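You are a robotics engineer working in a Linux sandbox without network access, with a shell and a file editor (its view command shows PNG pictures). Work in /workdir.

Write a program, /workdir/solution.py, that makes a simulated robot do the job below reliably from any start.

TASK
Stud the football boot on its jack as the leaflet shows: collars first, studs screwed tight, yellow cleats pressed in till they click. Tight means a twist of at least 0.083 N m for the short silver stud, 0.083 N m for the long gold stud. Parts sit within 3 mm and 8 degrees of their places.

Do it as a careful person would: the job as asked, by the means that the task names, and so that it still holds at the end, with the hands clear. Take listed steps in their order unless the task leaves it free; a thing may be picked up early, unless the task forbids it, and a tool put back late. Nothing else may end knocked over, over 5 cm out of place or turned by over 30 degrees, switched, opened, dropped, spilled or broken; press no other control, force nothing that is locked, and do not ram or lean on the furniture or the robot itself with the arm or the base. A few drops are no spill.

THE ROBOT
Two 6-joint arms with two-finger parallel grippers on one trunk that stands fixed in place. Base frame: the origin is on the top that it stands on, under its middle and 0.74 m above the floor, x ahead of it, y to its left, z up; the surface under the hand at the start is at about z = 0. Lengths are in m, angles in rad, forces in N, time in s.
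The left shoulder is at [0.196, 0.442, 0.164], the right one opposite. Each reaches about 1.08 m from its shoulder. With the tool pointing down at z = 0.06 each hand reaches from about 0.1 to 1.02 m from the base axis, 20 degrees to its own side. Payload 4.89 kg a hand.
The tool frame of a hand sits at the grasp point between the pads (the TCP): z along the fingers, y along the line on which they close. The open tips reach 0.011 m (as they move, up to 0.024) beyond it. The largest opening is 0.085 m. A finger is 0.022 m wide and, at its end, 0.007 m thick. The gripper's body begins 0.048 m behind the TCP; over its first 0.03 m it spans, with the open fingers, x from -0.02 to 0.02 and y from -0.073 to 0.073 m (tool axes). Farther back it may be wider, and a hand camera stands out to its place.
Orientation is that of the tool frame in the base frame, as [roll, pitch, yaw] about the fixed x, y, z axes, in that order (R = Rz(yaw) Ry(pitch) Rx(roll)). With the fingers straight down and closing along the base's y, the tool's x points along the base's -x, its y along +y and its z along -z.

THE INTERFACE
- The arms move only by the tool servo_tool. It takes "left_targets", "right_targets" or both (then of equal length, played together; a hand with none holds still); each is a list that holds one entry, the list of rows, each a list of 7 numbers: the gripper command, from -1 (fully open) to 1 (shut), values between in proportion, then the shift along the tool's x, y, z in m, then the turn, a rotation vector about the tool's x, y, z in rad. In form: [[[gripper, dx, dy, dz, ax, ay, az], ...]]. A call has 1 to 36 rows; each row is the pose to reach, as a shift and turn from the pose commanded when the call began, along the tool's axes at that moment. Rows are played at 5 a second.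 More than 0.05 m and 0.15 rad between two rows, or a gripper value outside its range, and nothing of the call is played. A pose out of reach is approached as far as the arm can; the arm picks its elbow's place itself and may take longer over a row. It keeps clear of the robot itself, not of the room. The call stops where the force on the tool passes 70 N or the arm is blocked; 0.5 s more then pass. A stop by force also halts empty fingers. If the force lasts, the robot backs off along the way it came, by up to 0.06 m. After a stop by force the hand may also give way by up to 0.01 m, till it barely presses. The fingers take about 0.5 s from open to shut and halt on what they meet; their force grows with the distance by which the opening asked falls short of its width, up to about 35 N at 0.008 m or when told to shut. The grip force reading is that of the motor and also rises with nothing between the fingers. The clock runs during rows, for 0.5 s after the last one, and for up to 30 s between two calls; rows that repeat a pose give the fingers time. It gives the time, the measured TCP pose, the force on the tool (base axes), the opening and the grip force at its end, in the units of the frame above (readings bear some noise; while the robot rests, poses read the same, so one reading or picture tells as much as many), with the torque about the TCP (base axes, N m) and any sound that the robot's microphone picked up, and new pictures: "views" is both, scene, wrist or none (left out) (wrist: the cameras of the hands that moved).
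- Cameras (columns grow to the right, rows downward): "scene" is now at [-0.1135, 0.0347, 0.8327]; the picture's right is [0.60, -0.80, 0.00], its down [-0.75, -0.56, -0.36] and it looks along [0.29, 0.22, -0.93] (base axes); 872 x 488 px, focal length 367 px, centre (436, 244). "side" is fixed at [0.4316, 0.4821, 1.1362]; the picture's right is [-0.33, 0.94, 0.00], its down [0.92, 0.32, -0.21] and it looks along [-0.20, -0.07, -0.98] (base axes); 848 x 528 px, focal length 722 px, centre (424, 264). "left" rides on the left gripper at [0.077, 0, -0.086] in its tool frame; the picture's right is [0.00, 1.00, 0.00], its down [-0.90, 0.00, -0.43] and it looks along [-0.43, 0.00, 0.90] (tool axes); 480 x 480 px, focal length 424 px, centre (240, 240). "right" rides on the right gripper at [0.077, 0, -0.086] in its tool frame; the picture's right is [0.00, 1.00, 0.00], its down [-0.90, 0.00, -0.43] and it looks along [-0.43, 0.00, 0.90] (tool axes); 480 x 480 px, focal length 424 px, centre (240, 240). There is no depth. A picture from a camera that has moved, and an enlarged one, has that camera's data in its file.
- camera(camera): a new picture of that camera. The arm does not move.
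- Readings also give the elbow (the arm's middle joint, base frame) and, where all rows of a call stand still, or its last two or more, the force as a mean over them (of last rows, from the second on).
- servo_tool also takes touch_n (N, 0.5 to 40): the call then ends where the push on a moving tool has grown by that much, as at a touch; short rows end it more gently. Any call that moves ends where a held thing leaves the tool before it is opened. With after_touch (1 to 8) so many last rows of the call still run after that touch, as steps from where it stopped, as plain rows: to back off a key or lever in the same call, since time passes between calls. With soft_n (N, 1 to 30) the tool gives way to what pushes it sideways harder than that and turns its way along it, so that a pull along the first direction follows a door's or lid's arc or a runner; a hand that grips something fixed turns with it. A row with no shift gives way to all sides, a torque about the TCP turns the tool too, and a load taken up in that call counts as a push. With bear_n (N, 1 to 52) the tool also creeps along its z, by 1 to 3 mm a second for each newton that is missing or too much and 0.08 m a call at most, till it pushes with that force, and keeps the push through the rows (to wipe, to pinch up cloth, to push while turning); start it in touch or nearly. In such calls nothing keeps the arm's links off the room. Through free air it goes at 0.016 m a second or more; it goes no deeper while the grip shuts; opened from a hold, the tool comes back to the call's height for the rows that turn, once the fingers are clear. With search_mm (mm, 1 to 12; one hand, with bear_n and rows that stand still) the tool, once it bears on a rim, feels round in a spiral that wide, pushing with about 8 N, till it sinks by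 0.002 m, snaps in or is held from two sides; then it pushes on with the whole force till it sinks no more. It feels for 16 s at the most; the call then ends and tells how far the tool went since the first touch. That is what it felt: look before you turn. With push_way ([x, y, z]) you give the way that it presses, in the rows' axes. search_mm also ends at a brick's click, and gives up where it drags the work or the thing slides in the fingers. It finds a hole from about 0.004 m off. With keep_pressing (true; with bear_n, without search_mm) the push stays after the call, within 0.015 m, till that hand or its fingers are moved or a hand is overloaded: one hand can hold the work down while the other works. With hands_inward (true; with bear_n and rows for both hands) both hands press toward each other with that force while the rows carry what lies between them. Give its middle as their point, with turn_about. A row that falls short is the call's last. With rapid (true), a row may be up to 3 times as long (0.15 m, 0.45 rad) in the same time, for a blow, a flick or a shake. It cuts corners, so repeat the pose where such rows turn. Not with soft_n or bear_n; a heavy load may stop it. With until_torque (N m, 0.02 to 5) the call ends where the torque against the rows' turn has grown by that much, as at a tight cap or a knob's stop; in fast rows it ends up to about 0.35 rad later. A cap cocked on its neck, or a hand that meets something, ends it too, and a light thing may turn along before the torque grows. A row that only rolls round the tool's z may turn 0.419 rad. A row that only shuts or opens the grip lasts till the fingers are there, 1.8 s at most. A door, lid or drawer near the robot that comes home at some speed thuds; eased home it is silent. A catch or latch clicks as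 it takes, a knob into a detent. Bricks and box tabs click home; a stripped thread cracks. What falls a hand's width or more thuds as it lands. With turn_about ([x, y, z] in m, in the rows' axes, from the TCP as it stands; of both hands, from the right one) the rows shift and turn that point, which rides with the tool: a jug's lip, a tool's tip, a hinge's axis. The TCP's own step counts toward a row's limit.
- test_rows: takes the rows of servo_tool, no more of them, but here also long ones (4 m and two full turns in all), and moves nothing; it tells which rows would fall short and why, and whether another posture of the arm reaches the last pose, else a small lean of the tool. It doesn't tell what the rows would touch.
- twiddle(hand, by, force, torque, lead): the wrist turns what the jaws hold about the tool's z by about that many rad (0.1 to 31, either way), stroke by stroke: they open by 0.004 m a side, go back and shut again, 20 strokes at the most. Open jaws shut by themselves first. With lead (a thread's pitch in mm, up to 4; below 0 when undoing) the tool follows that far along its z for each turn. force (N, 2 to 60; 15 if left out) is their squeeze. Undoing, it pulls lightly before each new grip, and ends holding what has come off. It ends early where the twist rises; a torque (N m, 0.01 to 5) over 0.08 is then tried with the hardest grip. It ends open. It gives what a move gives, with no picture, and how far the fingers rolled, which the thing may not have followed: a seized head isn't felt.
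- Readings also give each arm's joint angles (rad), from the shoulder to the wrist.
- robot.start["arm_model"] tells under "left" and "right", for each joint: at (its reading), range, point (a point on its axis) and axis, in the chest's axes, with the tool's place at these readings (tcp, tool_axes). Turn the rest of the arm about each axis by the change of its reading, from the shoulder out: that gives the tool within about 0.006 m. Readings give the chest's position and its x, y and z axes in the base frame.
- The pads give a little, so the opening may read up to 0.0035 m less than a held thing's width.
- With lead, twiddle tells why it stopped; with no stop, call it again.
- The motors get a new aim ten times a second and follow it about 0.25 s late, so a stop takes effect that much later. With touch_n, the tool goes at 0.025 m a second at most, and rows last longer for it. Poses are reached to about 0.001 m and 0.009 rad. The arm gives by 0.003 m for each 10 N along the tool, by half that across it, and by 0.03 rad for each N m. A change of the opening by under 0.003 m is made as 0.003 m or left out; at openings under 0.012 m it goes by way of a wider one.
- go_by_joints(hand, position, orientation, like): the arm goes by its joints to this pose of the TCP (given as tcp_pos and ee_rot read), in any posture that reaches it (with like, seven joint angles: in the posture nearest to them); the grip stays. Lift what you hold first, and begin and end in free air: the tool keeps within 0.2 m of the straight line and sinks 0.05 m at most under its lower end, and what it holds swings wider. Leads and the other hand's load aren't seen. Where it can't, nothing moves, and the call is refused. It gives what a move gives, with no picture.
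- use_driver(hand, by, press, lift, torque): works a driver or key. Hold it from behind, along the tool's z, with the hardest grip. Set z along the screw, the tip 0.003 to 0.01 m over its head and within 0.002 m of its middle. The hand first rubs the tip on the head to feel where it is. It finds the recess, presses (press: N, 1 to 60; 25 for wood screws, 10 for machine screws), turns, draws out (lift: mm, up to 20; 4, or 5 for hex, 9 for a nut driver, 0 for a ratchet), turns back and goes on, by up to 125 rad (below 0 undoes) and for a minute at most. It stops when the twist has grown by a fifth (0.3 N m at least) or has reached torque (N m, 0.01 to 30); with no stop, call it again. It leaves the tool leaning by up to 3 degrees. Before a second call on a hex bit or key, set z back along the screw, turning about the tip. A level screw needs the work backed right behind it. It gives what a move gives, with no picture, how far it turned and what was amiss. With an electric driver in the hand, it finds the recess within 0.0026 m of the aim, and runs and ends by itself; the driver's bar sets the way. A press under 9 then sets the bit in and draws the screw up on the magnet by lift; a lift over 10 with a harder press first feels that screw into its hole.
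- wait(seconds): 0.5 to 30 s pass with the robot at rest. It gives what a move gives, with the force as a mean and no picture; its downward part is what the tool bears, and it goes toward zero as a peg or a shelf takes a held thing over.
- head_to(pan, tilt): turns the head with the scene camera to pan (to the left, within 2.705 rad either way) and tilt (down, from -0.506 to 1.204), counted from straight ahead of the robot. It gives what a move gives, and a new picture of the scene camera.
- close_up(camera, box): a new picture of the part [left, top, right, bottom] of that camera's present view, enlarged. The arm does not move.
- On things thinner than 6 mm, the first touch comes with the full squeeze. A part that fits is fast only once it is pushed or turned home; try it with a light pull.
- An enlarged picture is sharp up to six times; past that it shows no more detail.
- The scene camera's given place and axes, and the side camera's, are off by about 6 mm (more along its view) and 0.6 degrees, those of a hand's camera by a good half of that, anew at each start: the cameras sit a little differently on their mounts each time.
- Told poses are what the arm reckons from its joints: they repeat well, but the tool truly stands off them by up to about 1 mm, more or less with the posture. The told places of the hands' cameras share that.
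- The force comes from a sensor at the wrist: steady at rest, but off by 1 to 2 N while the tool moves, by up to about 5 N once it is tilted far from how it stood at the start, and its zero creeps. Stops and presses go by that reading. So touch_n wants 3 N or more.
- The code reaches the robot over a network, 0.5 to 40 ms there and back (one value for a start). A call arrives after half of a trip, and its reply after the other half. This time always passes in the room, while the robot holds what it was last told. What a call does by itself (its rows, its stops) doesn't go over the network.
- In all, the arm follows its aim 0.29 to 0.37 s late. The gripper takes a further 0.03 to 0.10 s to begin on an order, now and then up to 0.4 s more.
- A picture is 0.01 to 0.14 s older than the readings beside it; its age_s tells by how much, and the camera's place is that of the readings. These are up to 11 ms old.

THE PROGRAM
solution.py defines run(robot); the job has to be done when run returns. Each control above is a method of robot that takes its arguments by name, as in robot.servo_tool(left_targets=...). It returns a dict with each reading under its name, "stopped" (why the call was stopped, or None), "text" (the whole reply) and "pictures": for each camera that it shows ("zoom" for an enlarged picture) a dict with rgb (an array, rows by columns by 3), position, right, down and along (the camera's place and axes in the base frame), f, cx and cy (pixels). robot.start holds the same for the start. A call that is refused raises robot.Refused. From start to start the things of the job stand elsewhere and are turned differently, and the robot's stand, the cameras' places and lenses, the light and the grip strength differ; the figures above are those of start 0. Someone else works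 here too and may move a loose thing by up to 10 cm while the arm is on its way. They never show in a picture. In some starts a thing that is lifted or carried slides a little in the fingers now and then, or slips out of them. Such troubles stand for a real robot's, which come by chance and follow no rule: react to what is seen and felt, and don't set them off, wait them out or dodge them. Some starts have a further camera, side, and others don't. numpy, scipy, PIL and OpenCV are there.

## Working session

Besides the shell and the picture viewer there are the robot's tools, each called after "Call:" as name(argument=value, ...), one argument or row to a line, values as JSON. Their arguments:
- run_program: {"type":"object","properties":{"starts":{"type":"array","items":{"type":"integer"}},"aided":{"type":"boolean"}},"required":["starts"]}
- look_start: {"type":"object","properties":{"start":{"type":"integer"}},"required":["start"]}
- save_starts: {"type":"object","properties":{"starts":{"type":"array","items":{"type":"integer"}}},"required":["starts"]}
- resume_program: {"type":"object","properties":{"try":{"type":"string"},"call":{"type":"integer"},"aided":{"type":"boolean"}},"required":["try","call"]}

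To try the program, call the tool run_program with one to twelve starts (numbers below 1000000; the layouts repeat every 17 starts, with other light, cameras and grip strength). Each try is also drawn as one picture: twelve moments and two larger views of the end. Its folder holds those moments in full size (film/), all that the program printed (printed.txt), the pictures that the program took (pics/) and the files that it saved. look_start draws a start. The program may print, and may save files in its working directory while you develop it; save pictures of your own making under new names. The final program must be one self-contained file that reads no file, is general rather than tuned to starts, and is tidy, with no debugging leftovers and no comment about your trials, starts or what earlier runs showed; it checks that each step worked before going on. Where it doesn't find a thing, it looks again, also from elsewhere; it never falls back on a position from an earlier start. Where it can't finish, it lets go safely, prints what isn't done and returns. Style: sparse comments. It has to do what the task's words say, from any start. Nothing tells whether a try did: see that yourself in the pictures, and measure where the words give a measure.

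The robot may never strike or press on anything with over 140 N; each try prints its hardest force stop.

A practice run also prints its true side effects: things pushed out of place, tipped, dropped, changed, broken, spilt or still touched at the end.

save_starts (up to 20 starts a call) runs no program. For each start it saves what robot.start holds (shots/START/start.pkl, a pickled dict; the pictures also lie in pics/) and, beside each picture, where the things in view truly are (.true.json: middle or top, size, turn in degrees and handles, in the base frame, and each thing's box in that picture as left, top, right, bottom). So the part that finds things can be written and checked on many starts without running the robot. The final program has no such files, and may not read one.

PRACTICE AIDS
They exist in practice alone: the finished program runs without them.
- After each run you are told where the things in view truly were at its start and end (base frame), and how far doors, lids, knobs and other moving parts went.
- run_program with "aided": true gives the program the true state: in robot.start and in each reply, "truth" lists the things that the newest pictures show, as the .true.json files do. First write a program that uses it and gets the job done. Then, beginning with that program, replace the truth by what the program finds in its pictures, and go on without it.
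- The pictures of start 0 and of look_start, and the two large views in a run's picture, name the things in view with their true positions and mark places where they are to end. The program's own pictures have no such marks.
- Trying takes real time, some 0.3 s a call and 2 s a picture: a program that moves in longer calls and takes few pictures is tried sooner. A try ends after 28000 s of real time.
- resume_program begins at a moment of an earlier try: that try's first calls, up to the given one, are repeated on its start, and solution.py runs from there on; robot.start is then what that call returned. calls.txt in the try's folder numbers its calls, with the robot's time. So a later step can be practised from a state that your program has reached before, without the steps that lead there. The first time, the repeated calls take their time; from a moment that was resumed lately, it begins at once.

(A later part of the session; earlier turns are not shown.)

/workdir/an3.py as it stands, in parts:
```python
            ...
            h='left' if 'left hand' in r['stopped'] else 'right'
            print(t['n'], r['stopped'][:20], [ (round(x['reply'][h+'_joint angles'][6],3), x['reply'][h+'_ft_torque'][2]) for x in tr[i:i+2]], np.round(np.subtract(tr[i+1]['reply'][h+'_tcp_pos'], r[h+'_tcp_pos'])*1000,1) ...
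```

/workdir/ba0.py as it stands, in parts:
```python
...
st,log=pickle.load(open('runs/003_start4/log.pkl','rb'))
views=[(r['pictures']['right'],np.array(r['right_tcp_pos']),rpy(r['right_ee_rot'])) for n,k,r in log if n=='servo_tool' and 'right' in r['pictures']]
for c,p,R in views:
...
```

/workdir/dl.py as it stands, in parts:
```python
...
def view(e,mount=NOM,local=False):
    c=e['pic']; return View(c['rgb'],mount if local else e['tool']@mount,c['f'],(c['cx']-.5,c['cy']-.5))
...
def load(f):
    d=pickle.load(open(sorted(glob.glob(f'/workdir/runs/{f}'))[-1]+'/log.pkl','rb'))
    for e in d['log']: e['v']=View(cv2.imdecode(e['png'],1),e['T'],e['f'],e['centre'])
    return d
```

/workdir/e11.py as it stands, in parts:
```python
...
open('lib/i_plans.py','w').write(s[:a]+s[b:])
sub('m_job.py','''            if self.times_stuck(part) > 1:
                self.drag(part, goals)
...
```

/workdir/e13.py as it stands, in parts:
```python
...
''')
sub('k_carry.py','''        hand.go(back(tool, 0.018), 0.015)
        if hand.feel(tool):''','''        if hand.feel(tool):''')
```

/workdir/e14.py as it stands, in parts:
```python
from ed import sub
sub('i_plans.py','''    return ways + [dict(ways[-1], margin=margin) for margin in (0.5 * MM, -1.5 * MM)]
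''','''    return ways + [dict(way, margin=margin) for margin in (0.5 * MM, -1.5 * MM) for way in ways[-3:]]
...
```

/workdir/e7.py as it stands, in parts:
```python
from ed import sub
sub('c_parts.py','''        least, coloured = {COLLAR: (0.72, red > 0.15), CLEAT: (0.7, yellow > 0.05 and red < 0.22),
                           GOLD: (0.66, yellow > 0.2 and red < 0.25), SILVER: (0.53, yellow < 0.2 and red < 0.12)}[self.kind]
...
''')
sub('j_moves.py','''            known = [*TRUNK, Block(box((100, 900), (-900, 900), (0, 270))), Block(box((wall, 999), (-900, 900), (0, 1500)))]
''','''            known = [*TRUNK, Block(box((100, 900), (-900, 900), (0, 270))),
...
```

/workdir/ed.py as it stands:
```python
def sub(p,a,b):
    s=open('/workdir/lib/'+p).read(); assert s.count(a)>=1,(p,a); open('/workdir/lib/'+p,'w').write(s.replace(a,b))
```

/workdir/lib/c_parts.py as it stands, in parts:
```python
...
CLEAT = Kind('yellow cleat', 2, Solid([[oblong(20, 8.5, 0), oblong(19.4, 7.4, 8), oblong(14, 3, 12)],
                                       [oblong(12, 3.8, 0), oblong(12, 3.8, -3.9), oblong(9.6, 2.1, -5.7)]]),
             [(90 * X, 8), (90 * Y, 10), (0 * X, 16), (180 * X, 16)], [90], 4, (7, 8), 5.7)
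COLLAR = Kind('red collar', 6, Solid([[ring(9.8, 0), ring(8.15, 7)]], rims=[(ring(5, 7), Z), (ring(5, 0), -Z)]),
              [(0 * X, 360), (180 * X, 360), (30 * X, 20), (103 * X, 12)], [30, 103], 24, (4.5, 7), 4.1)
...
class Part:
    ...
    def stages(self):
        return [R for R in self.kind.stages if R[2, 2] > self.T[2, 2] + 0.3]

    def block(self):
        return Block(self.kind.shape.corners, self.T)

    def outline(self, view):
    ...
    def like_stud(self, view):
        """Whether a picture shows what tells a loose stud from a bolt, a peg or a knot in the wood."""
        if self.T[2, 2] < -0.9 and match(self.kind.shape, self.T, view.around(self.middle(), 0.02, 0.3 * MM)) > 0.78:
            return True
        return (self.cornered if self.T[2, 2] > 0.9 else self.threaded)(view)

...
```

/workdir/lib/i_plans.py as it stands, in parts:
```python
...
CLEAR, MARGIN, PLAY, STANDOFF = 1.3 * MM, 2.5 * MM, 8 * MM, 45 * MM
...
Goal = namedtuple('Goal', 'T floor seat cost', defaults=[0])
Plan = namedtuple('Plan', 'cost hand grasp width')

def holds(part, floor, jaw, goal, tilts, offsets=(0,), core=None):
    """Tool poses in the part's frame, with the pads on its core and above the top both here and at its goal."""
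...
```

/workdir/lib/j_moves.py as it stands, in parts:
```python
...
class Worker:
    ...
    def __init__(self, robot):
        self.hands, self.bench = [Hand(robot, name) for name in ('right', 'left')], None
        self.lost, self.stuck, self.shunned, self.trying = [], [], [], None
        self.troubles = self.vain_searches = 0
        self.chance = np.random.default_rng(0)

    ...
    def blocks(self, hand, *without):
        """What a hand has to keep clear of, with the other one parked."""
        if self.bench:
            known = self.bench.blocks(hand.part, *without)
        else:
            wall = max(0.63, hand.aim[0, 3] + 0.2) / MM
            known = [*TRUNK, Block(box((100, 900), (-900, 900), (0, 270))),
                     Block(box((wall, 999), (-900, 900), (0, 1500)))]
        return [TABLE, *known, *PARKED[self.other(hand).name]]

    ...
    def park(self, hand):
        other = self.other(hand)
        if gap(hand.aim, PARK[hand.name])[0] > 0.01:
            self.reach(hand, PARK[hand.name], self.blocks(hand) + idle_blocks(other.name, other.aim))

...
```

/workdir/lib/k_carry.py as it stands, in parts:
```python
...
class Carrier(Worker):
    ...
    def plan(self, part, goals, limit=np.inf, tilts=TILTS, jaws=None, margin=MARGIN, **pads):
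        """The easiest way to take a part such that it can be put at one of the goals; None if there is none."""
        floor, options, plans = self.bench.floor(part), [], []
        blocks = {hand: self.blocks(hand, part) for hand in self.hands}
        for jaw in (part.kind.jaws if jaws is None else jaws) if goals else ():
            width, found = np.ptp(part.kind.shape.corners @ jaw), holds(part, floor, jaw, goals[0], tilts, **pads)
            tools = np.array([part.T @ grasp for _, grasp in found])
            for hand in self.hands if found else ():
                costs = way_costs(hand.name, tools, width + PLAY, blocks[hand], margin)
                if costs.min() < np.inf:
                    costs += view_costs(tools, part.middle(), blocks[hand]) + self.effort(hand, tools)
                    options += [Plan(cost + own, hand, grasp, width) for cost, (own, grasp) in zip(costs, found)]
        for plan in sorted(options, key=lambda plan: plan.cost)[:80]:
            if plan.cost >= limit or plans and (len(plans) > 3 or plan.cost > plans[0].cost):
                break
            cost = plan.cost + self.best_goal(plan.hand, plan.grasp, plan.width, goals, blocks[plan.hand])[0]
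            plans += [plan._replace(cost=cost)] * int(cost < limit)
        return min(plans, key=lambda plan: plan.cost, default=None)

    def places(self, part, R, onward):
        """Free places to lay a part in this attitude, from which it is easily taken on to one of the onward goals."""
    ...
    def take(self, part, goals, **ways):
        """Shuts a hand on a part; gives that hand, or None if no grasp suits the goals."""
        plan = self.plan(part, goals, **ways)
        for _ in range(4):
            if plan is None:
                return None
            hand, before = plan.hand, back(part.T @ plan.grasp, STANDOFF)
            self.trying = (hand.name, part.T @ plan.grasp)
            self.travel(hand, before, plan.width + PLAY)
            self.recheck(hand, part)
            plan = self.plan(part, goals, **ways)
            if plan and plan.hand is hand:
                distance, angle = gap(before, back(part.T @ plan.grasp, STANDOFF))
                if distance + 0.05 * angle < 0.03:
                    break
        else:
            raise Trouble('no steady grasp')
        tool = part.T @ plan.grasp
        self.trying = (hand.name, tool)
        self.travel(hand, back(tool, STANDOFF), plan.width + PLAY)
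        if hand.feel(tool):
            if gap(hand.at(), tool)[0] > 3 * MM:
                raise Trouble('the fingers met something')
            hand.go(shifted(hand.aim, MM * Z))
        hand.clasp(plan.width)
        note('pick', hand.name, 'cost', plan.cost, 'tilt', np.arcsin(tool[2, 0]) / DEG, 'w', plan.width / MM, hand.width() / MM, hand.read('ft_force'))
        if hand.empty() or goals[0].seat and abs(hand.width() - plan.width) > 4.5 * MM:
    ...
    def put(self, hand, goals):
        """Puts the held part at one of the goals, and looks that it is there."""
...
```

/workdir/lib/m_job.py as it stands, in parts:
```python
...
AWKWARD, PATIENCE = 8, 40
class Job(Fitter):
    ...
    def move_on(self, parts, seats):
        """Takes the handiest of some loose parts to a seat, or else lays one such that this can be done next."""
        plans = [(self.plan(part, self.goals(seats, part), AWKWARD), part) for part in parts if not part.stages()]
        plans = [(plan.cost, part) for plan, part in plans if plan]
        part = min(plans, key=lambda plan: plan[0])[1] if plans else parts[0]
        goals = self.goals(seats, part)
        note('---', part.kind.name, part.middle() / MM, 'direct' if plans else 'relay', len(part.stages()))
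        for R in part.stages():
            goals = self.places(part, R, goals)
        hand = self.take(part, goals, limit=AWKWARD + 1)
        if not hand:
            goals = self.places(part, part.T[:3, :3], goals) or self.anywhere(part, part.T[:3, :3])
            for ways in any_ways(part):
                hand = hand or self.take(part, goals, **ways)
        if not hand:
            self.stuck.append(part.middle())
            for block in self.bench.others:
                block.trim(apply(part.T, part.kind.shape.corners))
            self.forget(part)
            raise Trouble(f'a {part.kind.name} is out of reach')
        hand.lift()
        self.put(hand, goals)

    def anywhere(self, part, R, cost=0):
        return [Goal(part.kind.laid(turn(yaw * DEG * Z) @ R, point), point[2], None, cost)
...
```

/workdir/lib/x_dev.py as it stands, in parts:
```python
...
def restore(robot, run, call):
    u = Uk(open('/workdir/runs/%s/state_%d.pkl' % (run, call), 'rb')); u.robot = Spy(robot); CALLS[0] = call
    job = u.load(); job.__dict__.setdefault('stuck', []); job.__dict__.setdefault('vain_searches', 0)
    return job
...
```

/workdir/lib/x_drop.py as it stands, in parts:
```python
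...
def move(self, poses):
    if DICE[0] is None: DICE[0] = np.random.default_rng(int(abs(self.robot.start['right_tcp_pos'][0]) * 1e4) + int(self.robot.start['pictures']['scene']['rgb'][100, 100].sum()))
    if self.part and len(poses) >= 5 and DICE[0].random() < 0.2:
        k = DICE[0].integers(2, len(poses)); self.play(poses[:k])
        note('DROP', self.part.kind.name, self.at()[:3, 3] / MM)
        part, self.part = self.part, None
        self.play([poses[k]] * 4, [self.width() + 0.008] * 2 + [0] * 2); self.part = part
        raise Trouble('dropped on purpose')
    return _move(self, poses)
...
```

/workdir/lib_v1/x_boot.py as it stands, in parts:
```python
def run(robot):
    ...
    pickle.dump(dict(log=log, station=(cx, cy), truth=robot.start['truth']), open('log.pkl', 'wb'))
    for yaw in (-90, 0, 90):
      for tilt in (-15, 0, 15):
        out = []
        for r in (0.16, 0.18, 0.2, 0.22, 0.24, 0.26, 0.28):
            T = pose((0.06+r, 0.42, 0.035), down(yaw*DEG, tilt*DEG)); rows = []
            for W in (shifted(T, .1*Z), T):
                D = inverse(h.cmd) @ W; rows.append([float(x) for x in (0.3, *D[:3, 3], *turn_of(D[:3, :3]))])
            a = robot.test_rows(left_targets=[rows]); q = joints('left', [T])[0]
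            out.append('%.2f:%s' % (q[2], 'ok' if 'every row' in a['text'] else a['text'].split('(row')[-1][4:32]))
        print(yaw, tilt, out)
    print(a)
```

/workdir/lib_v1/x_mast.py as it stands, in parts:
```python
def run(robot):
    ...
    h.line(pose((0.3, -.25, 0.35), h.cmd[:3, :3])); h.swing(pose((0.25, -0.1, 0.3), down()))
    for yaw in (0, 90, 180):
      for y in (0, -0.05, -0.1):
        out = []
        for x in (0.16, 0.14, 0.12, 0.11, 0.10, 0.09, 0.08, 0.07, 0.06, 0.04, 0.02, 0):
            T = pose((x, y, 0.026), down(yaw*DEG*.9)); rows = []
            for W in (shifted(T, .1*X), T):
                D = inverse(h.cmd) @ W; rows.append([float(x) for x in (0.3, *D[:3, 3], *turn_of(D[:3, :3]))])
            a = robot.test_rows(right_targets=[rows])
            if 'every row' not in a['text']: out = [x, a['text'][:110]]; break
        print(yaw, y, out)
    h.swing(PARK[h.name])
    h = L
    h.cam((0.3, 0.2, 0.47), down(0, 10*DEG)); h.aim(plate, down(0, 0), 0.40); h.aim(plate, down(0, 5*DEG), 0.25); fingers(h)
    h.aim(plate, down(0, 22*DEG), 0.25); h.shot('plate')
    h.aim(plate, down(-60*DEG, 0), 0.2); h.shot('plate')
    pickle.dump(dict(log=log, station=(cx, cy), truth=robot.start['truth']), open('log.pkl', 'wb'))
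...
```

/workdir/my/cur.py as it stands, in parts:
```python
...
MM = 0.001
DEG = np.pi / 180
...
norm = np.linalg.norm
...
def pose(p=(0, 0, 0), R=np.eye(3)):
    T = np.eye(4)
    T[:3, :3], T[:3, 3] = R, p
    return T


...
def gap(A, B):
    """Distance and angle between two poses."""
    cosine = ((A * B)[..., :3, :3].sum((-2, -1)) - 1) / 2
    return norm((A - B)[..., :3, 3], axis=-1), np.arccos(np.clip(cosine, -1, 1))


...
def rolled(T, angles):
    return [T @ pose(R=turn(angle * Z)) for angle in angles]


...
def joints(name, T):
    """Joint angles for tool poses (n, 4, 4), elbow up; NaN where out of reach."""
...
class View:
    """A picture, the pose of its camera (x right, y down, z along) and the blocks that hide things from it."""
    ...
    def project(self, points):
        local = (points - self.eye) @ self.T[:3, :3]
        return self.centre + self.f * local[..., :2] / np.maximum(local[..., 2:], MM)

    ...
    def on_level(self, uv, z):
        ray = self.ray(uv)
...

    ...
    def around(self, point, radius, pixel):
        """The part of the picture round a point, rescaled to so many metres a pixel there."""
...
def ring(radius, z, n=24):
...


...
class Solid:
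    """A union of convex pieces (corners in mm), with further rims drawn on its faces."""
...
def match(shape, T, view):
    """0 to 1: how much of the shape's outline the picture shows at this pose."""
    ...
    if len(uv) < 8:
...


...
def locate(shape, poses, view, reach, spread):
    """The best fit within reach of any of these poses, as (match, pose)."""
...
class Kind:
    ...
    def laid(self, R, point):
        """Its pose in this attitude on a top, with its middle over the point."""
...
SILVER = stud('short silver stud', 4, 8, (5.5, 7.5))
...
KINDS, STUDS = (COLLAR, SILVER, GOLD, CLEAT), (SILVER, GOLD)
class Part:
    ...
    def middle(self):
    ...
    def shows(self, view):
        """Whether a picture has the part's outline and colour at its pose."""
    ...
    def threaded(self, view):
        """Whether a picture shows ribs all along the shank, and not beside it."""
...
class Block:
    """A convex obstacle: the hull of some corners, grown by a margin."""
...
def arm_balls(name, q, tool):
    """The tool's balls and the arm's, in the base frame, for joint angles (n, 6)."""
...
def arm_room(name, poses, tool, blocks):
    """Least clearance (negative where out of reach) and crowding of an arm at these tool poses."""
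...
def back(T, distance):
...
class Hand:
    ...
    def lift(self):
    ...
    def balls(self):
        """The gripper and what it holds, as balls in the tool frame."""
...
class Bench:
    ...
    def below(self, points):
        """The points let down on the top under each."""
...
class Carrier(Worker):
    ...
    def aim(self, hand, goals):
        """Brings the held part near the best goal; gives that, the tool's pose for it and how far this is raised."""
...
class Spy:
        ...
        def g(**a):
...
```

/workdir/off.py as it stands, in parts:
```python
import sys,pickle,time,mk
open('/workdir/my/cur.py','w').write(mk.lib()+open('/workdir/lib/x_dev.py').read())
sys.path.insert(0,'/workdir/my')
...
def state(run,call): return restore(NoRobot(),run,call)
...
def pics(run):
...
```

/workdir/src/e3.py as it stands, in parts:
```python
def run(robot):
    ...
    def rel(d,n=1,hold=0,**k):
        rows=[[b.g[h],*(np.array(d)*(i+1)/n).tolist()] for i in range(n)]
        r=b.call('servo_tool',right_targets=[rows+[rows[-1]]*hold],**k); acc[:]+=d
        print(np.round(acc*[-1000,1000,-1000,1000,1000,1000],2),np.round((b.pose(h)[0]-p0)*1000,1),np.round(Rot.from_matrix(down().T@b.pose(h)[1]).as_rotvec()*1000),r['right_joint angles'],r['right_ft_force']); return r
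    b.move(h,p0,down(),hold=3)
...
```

```bash
cd /workdir; cat > dg2.py <<'E'
from off import *
import glob,json,sys
def stats(kind,view,spot,b):
    poses=[kind.laid(R,b.below(spot)) for R in kind.rests if R[2,2]<-.9]
    part=Part(kind,locate(kind.shape,poses,view,.011,kind.spread)[1])
    if not part.shows(view): return None
    near=view.around(part.middle(),.02,.3*MM)
    m=match(kind.shape,part.T,near); m30=match(kind.shape,rolled(part.T,[30*DEG])[0],near)
    shank=Solid([[ring(2.3, 0, 16), ring(2.3, -9.1, 16), ring(1.5, -10.6, 16)]])
    head=Solid([[ring(7.5, 0, 6), ring(7.5, 8 if kind is SILVER else 13, 6)]])
    return np.round([m,m-m30,match(shank,part.T,near),match(head,part.T,near),match(head,part.T,near)-match(head,rolled(part.T,[30*DEG])[0],near),part.threaded(view)],2),(part.T[:3,3]/MM).round()
if sys.argv[1]=='53':
    b=state('034_start53',678).bench
    def jview(run,n):
        j=json.load(open(f'runs/{run}/pics/{n}.json')); rgb=cv2.imread(f'runs/{run}/pics/{n}.png')[...,::-1].copy()
        return View(rgb,pose(j['position'],np.c_[j['right'],j['down'],j['along']]),j['f'],(j['cx']-.5,j['cy']-.5),[])
    for n,spot in (('740_zoom',(145.4,73.8)),('743_zoom',(145.4,73.8)),('744_zoom',(145.4,73.8)),('695_zoom',(195.7,-55.7)),('699_zoom',(195.7,-55.7)),('710_zoom',(145.4,73.8)),('712_zoom',(145.4,73.8)),('714_zoom',(145.4,73.8)),('725_zoom',(195.4,73.8)),('728_zoom',(195.4,73.8))):
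        print('TRUE',n,stats(SILVER,jview('034_start53',n),np.array([*spot,6])*MM,b))
    sys.exit()
for run in sys.argv[1:]:
    if not os.path.exists(f'runs/{run}/log.pkl'): continue
    d=pics(run); st=sorted(int(f.split('_')[-1][:-4]) for f in glob.glob(f'runs/{run}/state_*.pkl'))
    b=state(run,st[2]).bench; n=0
    for e in d['log']:
        if e['box'] is None or e['truth'] is None or e['call']<45: continue
        v=e['v']; spot=v.on_level(np.array([240.,240]),.006); spot=v.on_level(np.array([240.,240]),b.below(spot+.02*Z)[2]+.006)
        mine=[t for t in e['truth'] if t['name'] in ('red stud collar','short silver stud','long gold stud','yellow cleat')]
        close=[t for t in mine if norm(v.project(np.array(t['centre']))-240)<150]
        head=[t for t in close if 'stud' in t['name'] and 'collar' not in t['name'] and t['tilt']>170]
        if close and not head: continue
        if head: spot=np.array(head[0]['centre'])
        n+=1
        for kind in STUDS:
            s=stats(kind,v,spot,b)
            if s: print('TRUE' if head else 'FALSE',run,e['call'],kind.name[:5],*s,flush=True)
    print(run,n,'zooms',flush=True)
E
python3 dg2.py 53; (python3 dg2.py 034_start5{4,5,6,7,8,9} 031_start4{0,1,2,3,4} > my/o1.txt 2>&1 &  python3 dg2.py 034_start6{0,1,2,3,5} 031_start4{5,6,7,9} 031_start5{0,1,2} > my/o2.txt 2>&1; wait); cat my/o1.txt my/o2.txt | cut -c1-130
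```

```text
TRUE 740_zoom (array([0.75, 0.16, 0.76, 0.75, 0.23, 0.  ]), array([145.,  69.,  11.]))
TRUE 743_zoom (array([0.68, 0.13, 0.66, 0.68, 0.19, 0.  ]), array([146.,  69.,  11.]))
TRUE 744_zoom (array([0.69, 0.13, 0.69, 0.69, 0.18, 0.  ]), array([146.,  69.,  11.]))
TRUE 695_zoom (array([0.94, 0.1 , 0.94, 0.95, 0.16, 0.  ]), array([192., -57.,  11.]))
TRUE 699_zoom (array([0.63, 0.12, 0.52, 0.67, 0.18, 0.  ]), array([192., -57.,  11.]))
TRUE 710_zoom (array([0.93, 0.12, 0.91, 0.94, 0.17, 0.  ]), array([142.,  72.,  11.]))
TRUE 712_zoom (array([0.56, 0.1 , 0.59, 0.54, 0.15, 1.  ]), array([142.,  75.,  11.]))
TRUE 714_zoom (array([0.58, 0.08, 0.64, 0.55, 0.13, 1.  ]), array([141.,  75.,  11.]))
TRUE 725_zoom (array([0.93, 0.11, 0.93, 0.94, 0.17, 0.  ]), array([192.,  76.,  11.]))
TRUE 728_zoom (array([0.66, 0.15, 0.71, 0.64, 0.2 , 1.  ]), array([192.,  78.,  11.]))
034_start54 8 zooms
FALSE 034_start55 75 short [ 0.54 -0.    0.31  0.66  0.    0.  ] [ 276. -431.   11.]
034_start55 16 zooms
034_start56 14 zooms
FALSE 034_start57 567 short [0.61 0.04 0.23 0.77 0.05 0.  ] [318. 180.  22.]
034_start57 26 zooms
FALSE 034_start58 455 short [0.62 0.05 0.24 0.78 0.06 0.  ] [318. -20.  22.]
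FALSE 034_start58 463 short [0.61 0.01 0.25 0.76 0.02 0.  ] [392. -19.  22.]
034_start58 19 zooms
FALSE 034_start59 104 short [0.53 0.05 0.27 0.65 0.08 0.  ] [369. 131.  22.]
FALSE 034_start59 623 short [0.61 0.05 0.74 0.56 0.08 0.  ] [420. 317.  11.]
034_start59 39 zooms
031_start40 2 zooms
031_start41 2 zooms
FALSE 031_start42 63 short [0.53 0.01 0.31 0.66 0.01 0.  ] [ 276. -331.   11.]
FALSE 031_start42 434 short [0.69 0.02 0.48 0.78 0.02 0.  ] [441. 256.  22.]
031_start42 4 zooms
FALSE 031_start43 97 short [0.6  0.01 0.29 0.73 0.02 0.  ] [368. 182.  22.]
031_start43 11 zooms
031_start44 5 zooms
034_start60 15 zooms
FALSE 034_start61 333 short [0.64 0.02 0.27 0.79 0.03 0.  ] [368. 405.  22.]
TRUE 034_start61 608 short [0.75 0.11 0.67 0.77 0.14 0.  ] [438. 112.  27.]
TRUE 034_start61 610 short [0.92 0.08 0.89 0.93 0.14 0.  ] [438. 112.  27.]
TRUE 034_start61 613 short [0.8  0.07 0.75 0.82 0.1  0.  ] [439. 111.  27.]
TRUE 034_start61 613 long  [0.71 0.04 0.73 0.71 0.07 0.  ] [440. 113.  32.]
TRUE 034_start61 619 short [0.76 0.08 0.76 0.7  0.11 0.  ] [438. 111.  27.]
TRUE 034_start61 628 short [0.78 0.11 0.72 0.77 0.14 0.  ] [438. 111.  27.]
TRUE 034_start61 630 short [0.92 0.09 0.9  0.94 0.13 0.  ] [439. 111.  27.]
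TRUE 034_start61 632 short [0.76 0.05 0.76 0.69 0.08 1.  ] [438. 110.  27.]
TRUE 034_start61 704 short [0.92 0.09 0.9  0.93 0.14 0.  ] [439. 112.  27.]
FALSE 034_start61 715 short [0.6  0.04 0.32 0.73 0.05 0.  ] [370. 278.  22.]
TRUE 034_start61 804 short [0.74 0.12 0.69 0.74 0.15 0.  ] [438. 111.  27.]
TRUE 034_start61 815 short [0.92 0.08 0.9  0.94 0.13 0.  ] [441. 105.  27.]
TRUE 034_start61 827 short [0.87 0.08 0.87 0.88 0.12 0.  ] [441. 104.  27.]
FALSE 034_start61 884 short [0.59 0.02 0.31 0.71 0.03 0.  ] [368. 280.  22.]
FALSE 034_start61 893 short [0.55 0.1  0.78 0.43 0.14 0.  ] [418. 465.  19.]
FALSE 034_start61 1058 short [0.55 0.08 0.78 0.43 0.15 0.  ] [419. 465.  11.]
034_start61 170 zooms
TRUE 034_start62 165 short [0.92 0.12 0.91 0.92 0.18 0.  ] [253.  99.  11.]
TRUE 034_start62 301 short [0.66 0.15 0.57 0.67 0.18 0.  ] [252.  98.  11.]
FALSE 034_start62 428 short [0.67 0.01 0.45 0.79 0.01 0.  ] [430. 226.  11.]
FALSE 034_start62 456 long  [0.67 0.02 0.33 0.81 0.01 0.  ] [336. 590.  32.]
034_start62 30 zooms
FALSE 034_start63 81 short [0.59 0.03 0.28 0.73 0.01 0.  ] [267. 130.  22.]
034_start63 17 zooms
Traceback (most recent call last):
  File "/workdir/dg2.py", line 26, in <module>
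    v=e['v']; spot=v.on_level(np.array([240.,240]),.006); spot=v.on_level(np.array([240.,240]),b.below(spot+.02*Z)[2]+.006)
                                                                                               ^^^^^^^
AttributeError: 'NoneType' object has no attribute 'below'
```

```bash
cd /workdir; python3 - <<'E'
from ed import sub
sub('c_parts.py','''        if self.T[2, 2] < -0.9 and match(self.kind.shape, self.T, view.around(self.middle(), 0.02, 0.3 * MM)) > 0.78:
            return True
''','''        if self.T[2, 2] < -0.9:
            near = view.around(self.middle(), 0.02, 0.3 * MM)
            fit, askew = (match(self.kind.shape, T, near) for T in rolled(self.T, [0, 30 * DEG]))
            if fit + 2 * (fit - askew) > 0.81:
                return True
''')
sub('c_parts.py','''    def block(self):
        return Block(self.kind.shape.corners, self.T)
''','''    def twins(self):
        """Its poses that look the same, where it stands on its head."""
        step = {COLLAR: 30, CLEAT: 180}.get(self.kind, 60) if self.T[2, 2] < -0.9 else 180
        return rolled(self.T, np.arange(0, 180, step) * DEG)

    def block(self):
        return Block(self.kind.shape.corners, self.T)
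''')
sub('i_plans.py',"Plan = namedtuple('Plan', 'cost hand grasp width')","Plan = namedtuple('Plan', 'cost hand T grasp width')")
sub('k_carry.py','''        for jaw in (part.kind.jaws if jaws is None else jaws) if goals else ():
            width, found = np.ptp(part.kind.shape.corners @ jaw), holds(part, floor, jaw, goals[0], tilts, **pads)
            tools = np.array([part.T @ grasp for _, grasp in found])
''','''        for T, jaw in itertools.product(part.twins(), part.kind.jaws if jaws is None else jaws) if goals else ():
            found = holds(Part(part.kind, T), floor, jaw, goals[0], tilts, **pads)
            width, tools = np.ptp(part.kind.shape.corners @ jaw), np.array([T @ grasp for _, grasp in found])
''')
sub('k_carry.py',"options += [Plan(cost + own, hand, grasp, width)","options += [Plan(cost + own, hand, T, grasp, width)")
sub('k_carry.py','''            hand, before = plan.hand, back(part.T @ plan.grasp, STANDOFF)
            self.trying = (hand.name, part.T @ plan.grasp)
''','''            hand, before = plan.hand, back(plan.T @ plan.grasp, STANDOFF)
            self.trying = (hand.name, plan.T @ plan.grasp)
''')
sub('k_carry.py',"gap(before, back(part.T @ plan.grasp, STANDOFF))","gap(before, back(plan.T @ plan.grasp, STANDOFF))")
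sub('k_carry.py',"        tool = part.T @ plan.grasp\n","        part.T, tool = plan.T, plan.T @ plan.grasp\n")
sub('m_job.py','''        plans = [(self.plan(part, self.goals(seats, part), AWKWARD), part) for part in parts if not part.stages()]
''','''        limit = AWKWARD + 1.5 * max(self.relays - 1, 0)
        plans = [(self.plan(part, self.goals(seats, part), limit), part) for part in parts if not part.stages()]
''')
sub('m_job.py',"limit=AWKWARD + 1)","limit=limit + 1)")
sub('m_job.py','''        hand.lift()
        self.put(hand, goals)

    def anywhere''','''        hand.lift()
        self.relays = 0 if self.put(hand, goals).seat else self.relays + 1

    def anywhere''')
sub('j_moves.py',"self.troubles = self.vain_searches = 0","self.troubles = self.vain_searches = self.relays = 0")
sub('x_dev.py',"job.__dict__.setdefault('vain_searches', 0)","job.__dict__.setdefault('vain_searches', 0); job.__dict__.setdefault('relays', 0)")
E
cat > dg.py <<'E'
from off import *
job=state('034_start53',637)
b=job.bench
part=[p for p in b.parts if p.kind is SILVER and not p.seat][0]
goals=job.goals(b.stands,part)
g2=job.places(part,part.stages()[0],goals)
t=time.time();p=job.plan(part,g2); print(p and p.cost,time.time()-t)
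t=time.time();p=job.plan(part,job.anywhere(part,part.T[:3,:3])); print(p and p.cost,time.time()-t)
E
python3 dg.py; head -30 runs/034_start65/notes.txt | cut -c1-150; head -30 runs/034_start65/calls.txt | tr '\n' ';'; cat runs/034_start65/printed.txt | head
```

```text
None 0.14662480354309082
2.110201303633512 2.733454465866089
0 STATE  t 0.00
1 TROUBLE stopped in row 6 (right hand): the force on the tool passed its limit at 75 N (the reading
1 STATE  t 1.80
2 TROUBLE stopped in row 4 (right hand): the force on the tool passed its limit at 72 N (the reading
2 STATE  t 3.00
3 TROUBLE stopped in row 5 (right hand): the force on the tool passed its limit at 70 N (the reading
3 STATE  t 4.40
5 resync 2.90
66 fixtures 0.81 0.77 0.88
75 found short s [85.8,-192.6,6.5] lean 90.00 False
77 found short s [141.5,34.,6.5] lean 90.00 False
79 found short s [245.7,40.1,6.5] lean 90.00 False
81 found long go [350.5,42.4,6.5] lean 90.00 False
83 found yellow  [406.8,13.2,4.3] lean 90.00 False
86 found yellow  [371.,139.9,4.3] lean 90.00 False
89 found long go [202.2,168.2,6.5] lean 90.00 False
92 found red col [235.2,340.3,19.5] lean 0.21 False
94 found red col [249.6,376.3,11.5] lean 0.06 False
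96 found red col [295.3,390.2,19.5] lean 0.43 False
98 found red col [295.1,440.1,19.5] lean 0.37 False
99 found red col [251.,420.,11.5] lean 0.97 False
100 found red col [295.1,340.1,19.5] lean 0.50 False
111 found short s [568.4,-108.5,6.5] lean 90.00 False
111 STATE  t 183.10
111 --- long gold stud [202.2,168.2,6.5] direct 0
114 recheck long go [82.,35.,14.,54.] [0.4,0.4,-0.] 0.08
117 pick left cost 4.30 tilt 60.00 w 15.00 14.80 [2.1,-1.4,-0.4]
120 hold 0.82 [-0.2,0.,-0.1] [-0.1,-0.5,-0.9] 14.80
120 seat 0.95 [0.4,-0.3,0.5]
123 probe [0.,0.,0.] 0.14 [0.5,-0.5,0.1]
1 1.8 s servo_tool;2 3.0 s servo_tool;3 4.4 s servo_tool;4 8.6 s servo_tool;5 9.7 s servo_tool;6 12.2 s servo_tool;7 14.7 s servo_tool;8 16.6 s servo_tool;9 16.6 s close_up;10 18.5 s servo_tool;11 18.5 s close_up;12 18.6 s close_up;13 19.3 s camera;14 20.6 s servo_tool;15 20.6 s camera;16 22.1 s servo_tool;17 22.1 s camera;18 24.3 s servo_tool;19 24.3 s camera;20 25.6 s servo_tool;21 25.7 s camera;22 27.2 s servo_tool;23 27.2 s camera;24 29.1 s servo_tool;25 29.2 s camera;26 30.5 s servo_tool;27 30.5 s camera;28 32.0 s servo_tool;29 32.0 s camera;30 34.2 s servo_tool;Held up: stopped in row 6 (right hand): the force on the tool passed its limit at 75 N (the readings are from after the stop); the commanded pose is now the measured one
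Held up: stopped in row 4 (right hand): the force on the tool passed its limit at 72 N (the readings are from after the stop); the commanded pose is now the measured one
Held up: stopped in row 5 (right hand): the force on the tool passed its limit at 70 N (the readings are from after the stop); the commanded pose is now the measured one
Held up: dropped on purpose
Held up: dropped on purpose
Held up: stopped in row 10 (right hand): the held thing left the tool; the commanded pose is now the measured one
Held up: stopped in row 13 (right hand): the held thing left the tool; the commanded pose is now the measured one
Held up: dropped on purpose
Held up: dropped on purpose
Held up: dropped on purpose
```

```bash
cd /workdir; cat > dg.py <<'E'
from off import *
d=pickle.load(open('runs/034_start65/log.pkl','rb'))
job=state('034_start65',0)
for h in job.hands: print(h.name,h.aim[:3,3],h.aim[:3,:3].round(2).tolist(), h.reading[h.name+'_joint angles'])
for t in d['trace'][:6]:
    r=t['reply']; print(t['n'],len(t['args'].get('right_targets',t['args'].get('left_targets'))[0]),list(t['args']),r['right_tcp_pos'],r['right_ee_rot'],r['right_ft_force'],r['right_ft_torque'],r['right_elbow'],r['right_joint angles']); print('   ',r['text'][:330].replace('\n',' | '))
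    if 'poses' in t: print([ (P[:3,3]/MM).round(0).tolist() for P in t['poses']])
job=state('034_start65',111)
for o in job.bench.others: print('other',(o.low/MM).round(0),(o.high/MM).round(0))
E
python3 dg.py | cut -c1-700; ls runs/034_start65/pics | head -12 | tr '\n' ' '; ls runs/034_start65/film
```

```text
right [0.5606 0.0185 0.3019] [[-1.0, 0.0, -0.0], [0.0, 1.0, -0.0], [0.0, -0.0, -1.0]] [0.517, 0.386, 0.0, 1.22, 1.606, 1.571, 0.517]
left [0.1652 0.8056 0.3053] [[-1.0, 0.0, 0.0], [0.0, 1.0, 0.0], [0.0, 0.0, -1.0]] [-1.646, -0.274, 0.0, 1.909, 1.637, 1.571, -1.646]
1 26 ['right_targets'] [0.6047, -0.1048, 0.3378] [-3.089, 0.092, -3.135] [0.4, -0.2, -0.6] [0.04, 0.06, 0.0] [0.1621, -0.3772, 0.5752] [0.342, 0.262, 0.0, 1.316, 1.649, 1.651, 0.333]
    time: 1.8 | left_tcp_pos: [0.1657, 0.8054, 0.3051] | left_ee_rot: [-3.142, 0.0, -3.142] | left_ft_force: [0.1, 0.1, 0.0] | left_ft_torque: [-0.03, 0.02, -0.01] | left_gripper_width: 0.0852 | left_gripper_force: 0.1 | left_joint angles: [-1.646, -0.274, 0.0, 1.911, 1.637, 1.571, -1.646] | left_elbow: [0.0761, 0.3062, 0.5729] | right_tcp_pos: [0.60
2 22 ['right_targets'] [0.6078, -0.1484, 0.3504] [-3.058, 0.126, -3.124] [-1.1, 0.5, -0.7] [-0.04, -0.07, 0.02] [0.1411, -0.389, 0.5799] [0.284, 0.206, 0.0, 1.367, 1.67, 1.684, 0.269]
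    time: 3.0 | left_tcp_pos: [0.1657, 0.8054, 0.3049] | left_ee_rot: [-3.142, 0.0, -3.142] | left_ft_force: [-0.3, 0.5, 0.2] | left_ft_torque: [-0.1, -0.03, 0.0] | left_gripper_width: 0.0852 | left_gripper_force: 0.0 | left_joint angles: [-1.646, -0.274, 0.0, 1.911, 1.639, 1.571, -1.646] | left_elbow: [0.0761, 0.3062, 0.5729] | right_tcp_pos: [0.607
3 20 ['right_targets'] [0.6139, -0.2437, 0.3761] [-3.004, 0.195, -3.124] [0.6, -1.0, -0.4] [0.14, 0.11, 0.04] [0.099, -0.4072, 0.5869] [0.143, 0.096, 0.0, 1.457, 1.731, 1.731, 0.126]
    time: 4.4 | left_tcp_pos: [0.166, 0.8052, 0.3048] | left_ee_rot: [-3.142, 0.0, -3.142] | left_ft_force: [-0.1, 0.3, 0.1] | left_ft_torque: [-0.05, -0.02, 0.01] | left_gripper_width: 0.0852 | left_gripper_force: 0.1 | left_joint angles: [-1.644, -0.274, 0.0, 1.911, 1.639, 1.571, -1.646] | left_elbow: [0.0761, 0.3062, 0.5729] | right_tcp_pos: [0.61
4 17 ['right_targets'] [0.3558, -0.6975, 0.5203] [3.142, -0.019, 2.63] [0.6, 0.0, -0.3] [0.0, 0.1, 0.0] [0.038, -0.3631, 0.585] [-1.084, -0.145, 0.0, 1.241, 1.08, 1.581, -0.572]
    time: 8.6 | left_tcp_pos: [0.1659, 0.8053, 0.3047] | left_ee_rot: [-3.142, 0.0, -3.142] | left_ft_force: [-0.3, 0.5, 0.1] | left_ft_torque: [-0.08, -0.04, 0.0] | left_gripper_width: 0.0852 | left_gripper_force: 0.0 | left_joint angles: [-1.644, -0.274, 0.0, 1.911, 1.639, 1.571, -1.646] | left_elbow: [0.0751, 0.3059, 0.5729] | right_tcp_pos: [0.35
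[[617.0, -285.0, 386.0], [616.0, -325.0, 396.0], [612.0, -365.0, 405.0], [605.0, -403.0, 415.0], [595.0, -440.0, 424.0], [582.0, -476.0, 434.0], [567.0, -509.0, 443.0], [550.0, -540.0, 452.0], [530.0, -569.0, 461.0], [509.0, -596.0, 470.0], [486.0, -620.0, 479.0], [462.0, -641.0, 487.0], [437.0, -660.0, 496.0], [412.0, -676.0, 504.0], [386.0, -689.0, 512.0], [360.0, -700.0, 520.0], [360.0, -700.0, 520.0]]
5 2 ['right_targets'] [0.3561, -0.6975, 0.5202] [3.142, -0.019, 2.63] [0.8, 0.0, -0.2] [0.0, 0.11, 0.0] [0.038, -0.3631, 0.585] [-1.082, -0.143, 0.0, 1.241, 1.08, 1.581, -0.571]
    time: 9.7 | left_tcp_pos: [0.1659, 0.8053, 0.3048] | left_ee_rot: [-3.142, 0.0, -3.142] | left_ft_force: [-0.1, 0.5, 0.3] | left_mean force: [-0.15, 0.53, 0.23] | left_ft_torque: [-0.08, -0.03, 0.01] | left_gripper_width: 0.0852 | left_gripper_force: 0.0 | left_joint angles: [-1.644, -0.274, 0.0, 1.911, 1.639, 1.571, -1.646] | left_elbow: [0.0751
[[360.0, -700.0, 520.0], [360.0, -700.0, 520.0]]
6 9 ['left_targets'] [0.3561, -0.6975, 0.5202] [3.142, -0.019, 2.63] [0.7, 0.2, -0.6] [-0.02, 0.11, 0.0] [0.038, -0.3631, 0.585] [-1.082, -0.143, 0.0, 1.241, 1.08, 1.581, -0.571]
    time: 12.2 | left_tcp_pos: [0.3606, 0.6997, 0.519] | left_ee_rot: [-3.14, 0.003, -2.642] | left_ft_force: [-0.4, 0.4, 0.3] | left_ft_torque: [-0.08, -0.04, -0.01] | left_gripper_width: 0.0852 | left_gripper_force: 0.1 | left_joint angles: [-1.084, -0.148, 0.0, 1.251, 1.105, 1.567, -0.583] | left_elbow: [0.037, 0.361, 0.5841] | right_tcp_pos: [0.3
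[[192.0, 805.0, 333.0], [219.0, 800.0, 361.0], [246.0, 792.0, 389.0], [272.0, 780.0, 416.0], [297.0, 765.0, 443.0], [320.0, 746.0, 470.0], [341.0, 724.0, 495.0], [360.0, 700.0, 520.0], [360.0, 700.0, 520.0]]
other [ 433. -572.   -3.] [ 633. -363.  269.]
other [437. -67.  -3.] [641. 369. 270.]
other [  641. -1500.     0.] [ 941. 1500. 1500.]
other [ 279. -332.   -5.] [ 325. -273.   47.]
other [ 340. -464.   -5.] [ 396. -415.   70.]
other [  130. -1510.     0.] [1000. -510.  280.]
other [130. 809.   0.] [1000. 1809.  280.]
000_left.json 000_left.png 000_right.json 000_right.png 000_scene.json 000_scene.png 000_side.json 000_side.png 011_zoom.json 011_zoom.png 013_zoom.json 013_zoom.png 00_0s.png
01_92s.png
02_210s.png
03_339s.png
04_657s.png
05_1000s.png
06_1367s.png
07_1869s.png
08_2557s.png
09_2987s.png
10_3486s.png
11_4007s.png
```

```bash
cd /workdir; python3 - <<'E'
from ed import sub
sub('j_moves.py','''            wall = max(0.63, hand.aim[0, 3] + 0.2) / MM
''','''            balls = arm_balls(hand.name, joints(hand.name, [hand.aim]), hand.balls())[0]
            wall = max(0.62, (balls[:, 0] + balls[:, 3]).max() + MM) / MM
''')
E
cat > dg.py <<'E'
from off import *
import glob
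seen=set()
for f in sorted(glob.glob('runs/03[14]_start*/state_0.pkl')):
    run=f.split('/')[1]; job=state(run,0)
    st=sorted(int(g.split('_')[-1][:-4]) for g in glob.glob(f'runs/{run}/state_*.pkl'))
    j2=state(run,st[5]); wall=[o.low[0] for o in j2.bench.others if o.high[2]>1][0]
    out=[]
    for h in job.hands:
        got=[]
        h.move=lambda poses,h=h,got=got:(got.extend(poses),setattr(h,'aim',poses[-1]))
        a=h.aim
        try: job.park(h)
        except Trouble as t: out.append(str(t)); continue
        B=arm_balls(h.name,joints(h.name,[a]+got),h.balls())
        out.append('%s start %s n %d xmax %.3f %.3f real %.0f'%(h.name,a[:3,3].round(2),len(got),(B[0,:,0]+B[0,:,3]).max(),(B[...,0]+B[...,3]).max(), arm_room(h.name,[a]+got,h.balls(),j2.bench.blocks())[0].min()/MM))
    print(run,'wall %.3f'%wall,*out)
E
python3 dg.py | cut -c1-200
```

```text
031_start40 wall 0.688 right start [0.39 0.04 0.36] n 20 xmax 0.475 0.475 real 30 left start [0.16 0.8  0.4 ] n 6 xmax 0.292 0.422 real 30
031_start41 wall 0.690 right start [ 0.54 -0.16  0.37] n 15 xmax 0.600 0.600 real 30 left start [0.52 0.2  0.41] n 14 xmax 0.586 0.586 real 30
031_start42 wall 0.737 right start [ 0.39 -0.03  0.38] n 20 xmax 0.454 0.588 real 30 left start [0.61 0.53 0.31] n 10 xmax 0.672 0.672 real 30
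031_start43 wall 0.734 right start [0.39 0.04 0.36] n 19 xmax 0.473 0.473 real 30 left start [0.32 0.76 0.38] n 4 xmax 0.381 0.422 real 30
031_start44 wall 0.733 right start [0.39 0.03 0.38] n 19 xmax 0.471 0.471 real 30 left start [0.21 0.93 0.32] n 8 xmax 0.293 0.422 real 30
031_start45 wall 0.747 right start [0.47 0.08 0.36] n 21 xmax 0.549 0.549 real 30 left start [0.21 0.92 0.34] n 8 xmax 0.293 0.422 real 30
031_start46 wall 0.636 right start [ 0.47 -0.03  0.39] n 18 xmax 0.536 0.536 real 30 left start [0.2  0.78 0.37] n 6 xmax 0.293 0.422 real 30
031_start47 wall 0.740 right start [ 0.62 -0.19  0.31] n 16 xmax 0.678 0.678 real 30 left start [0.54 0.25 0.4 ] n 13 xmax 0.604 0.604 real 30
031_start49 wall 0.737 right start [ 0.47 -0.09  0.39] n 18 xmax 0.527 0.601 real 30 left start [0.51 0.36 0.4 ] n 10 xmax 0.575 0.576 real 30
031_start50 wall 0.736 right start [0.38 0.07 0.4 ] n 20 xmax 0.478 0.478 real 30 left start [0.15 0.79 0.39] n 7 xmax 0.292 0.422 real 30
031_start51 wall 0.687 right start [0.38 0.06 0.35] n 20 xmax 0.477 0.477 real 30 left start [0.18 0.82 0.35] n 7 xmax 0.293 0.422 real 30
031_start52 wall 0.736 right start [0.39 0.02 0.35] n 19 xmax 0.470 0.470 real 30 left start [0.15 0.79 0.32] n 8 xmax 0.292 0.422 real 30
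034_start53 wall 0.691 right start [0.47 0.03 0.39] n 19 xmax 0.541 0.541 real 30 left start [0.21 0.92 0.36] n 8 xmax 0.293 0.422 real 30
034_start54 wall 0.692 right start [ 0.54 -0.16  0.35] n 15 xmax 0.601 0.601 real 30 left start [0.5  0.25 0.4 ] n 13 xmax 0.565 0.582 real 30
034_start55 wall 0.735 right start [ 0.61 -0.25  0.34] n 14 xmax 0.672 0.672 real 30 left start [0.59 0.24 0.31] n 15 xmax 0.656 0.656 real 30
034_start56 wall 0.688 right start [0.47 0.09 0.33] n 21 xmax 0.550 0.550 real 30 left start [0.21 0.92 0.32] n 8 xmax 0.293 0.422 real 30
034_start57 wall 0.689 right start [0.47 0.04 0.4 ] n 19 xmax 0.543 0.543 real 30 left start [0.15 0.79 0.36] n 7 xmax 0.292 0.422 real 30
034_start58 wall 0.688 right start [ 0.5  -0.25  0.37] n 13 xmax 0.566 0.586 real 30 left start [0.58 0.32 0.39] n 12 xmax 0.642 0.642 real 30
034_start59 wall 0.739 right start [ 0.47 -0.03  0.4 ] n 18 xmax 0.536 0.536 real 30 left start [0.57 0.42 0.35] n 10 xmax 0.628 0.628 real 30
034_start60 wall 0.734 right start [ 0.39 -0.02  0.38] n 21 xmax 0.461 0.595 real 30 left start [0.3  0.75 0.4 ] n 4 xmax 0.365 0.422 real 30
034_start61 wall 0.740 right start [0.56 0.01 0.32] n 20 xmax 0.623 0.623 real 30 left start [0.21 0.92 0.33] n 8 xmax 0.293 0.422 real 30
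034_start62 wall 0.743 right start [0.39 0.05 0.37] n 20 xmax 0.476 0.476 real 30 left start [0.21 0.92 0.31] n 9 xmax 0.293 0.422 real 30
034_start63 wall 0.636 right start [0.39 0.02 0.34] n 19 xmax 0.470 0.470 real 30 left start [0.47 0.4  0.35] n 9 xmax 0.533 0.537 real 30
034_start65 wall 0.641 right start [0.56 0.02 0.3 ] n 20 xmax 0.623 0.623 real 19 left start [0.17 0.81 0.31] n 8 xmax 0.293 0.422 real 30
```

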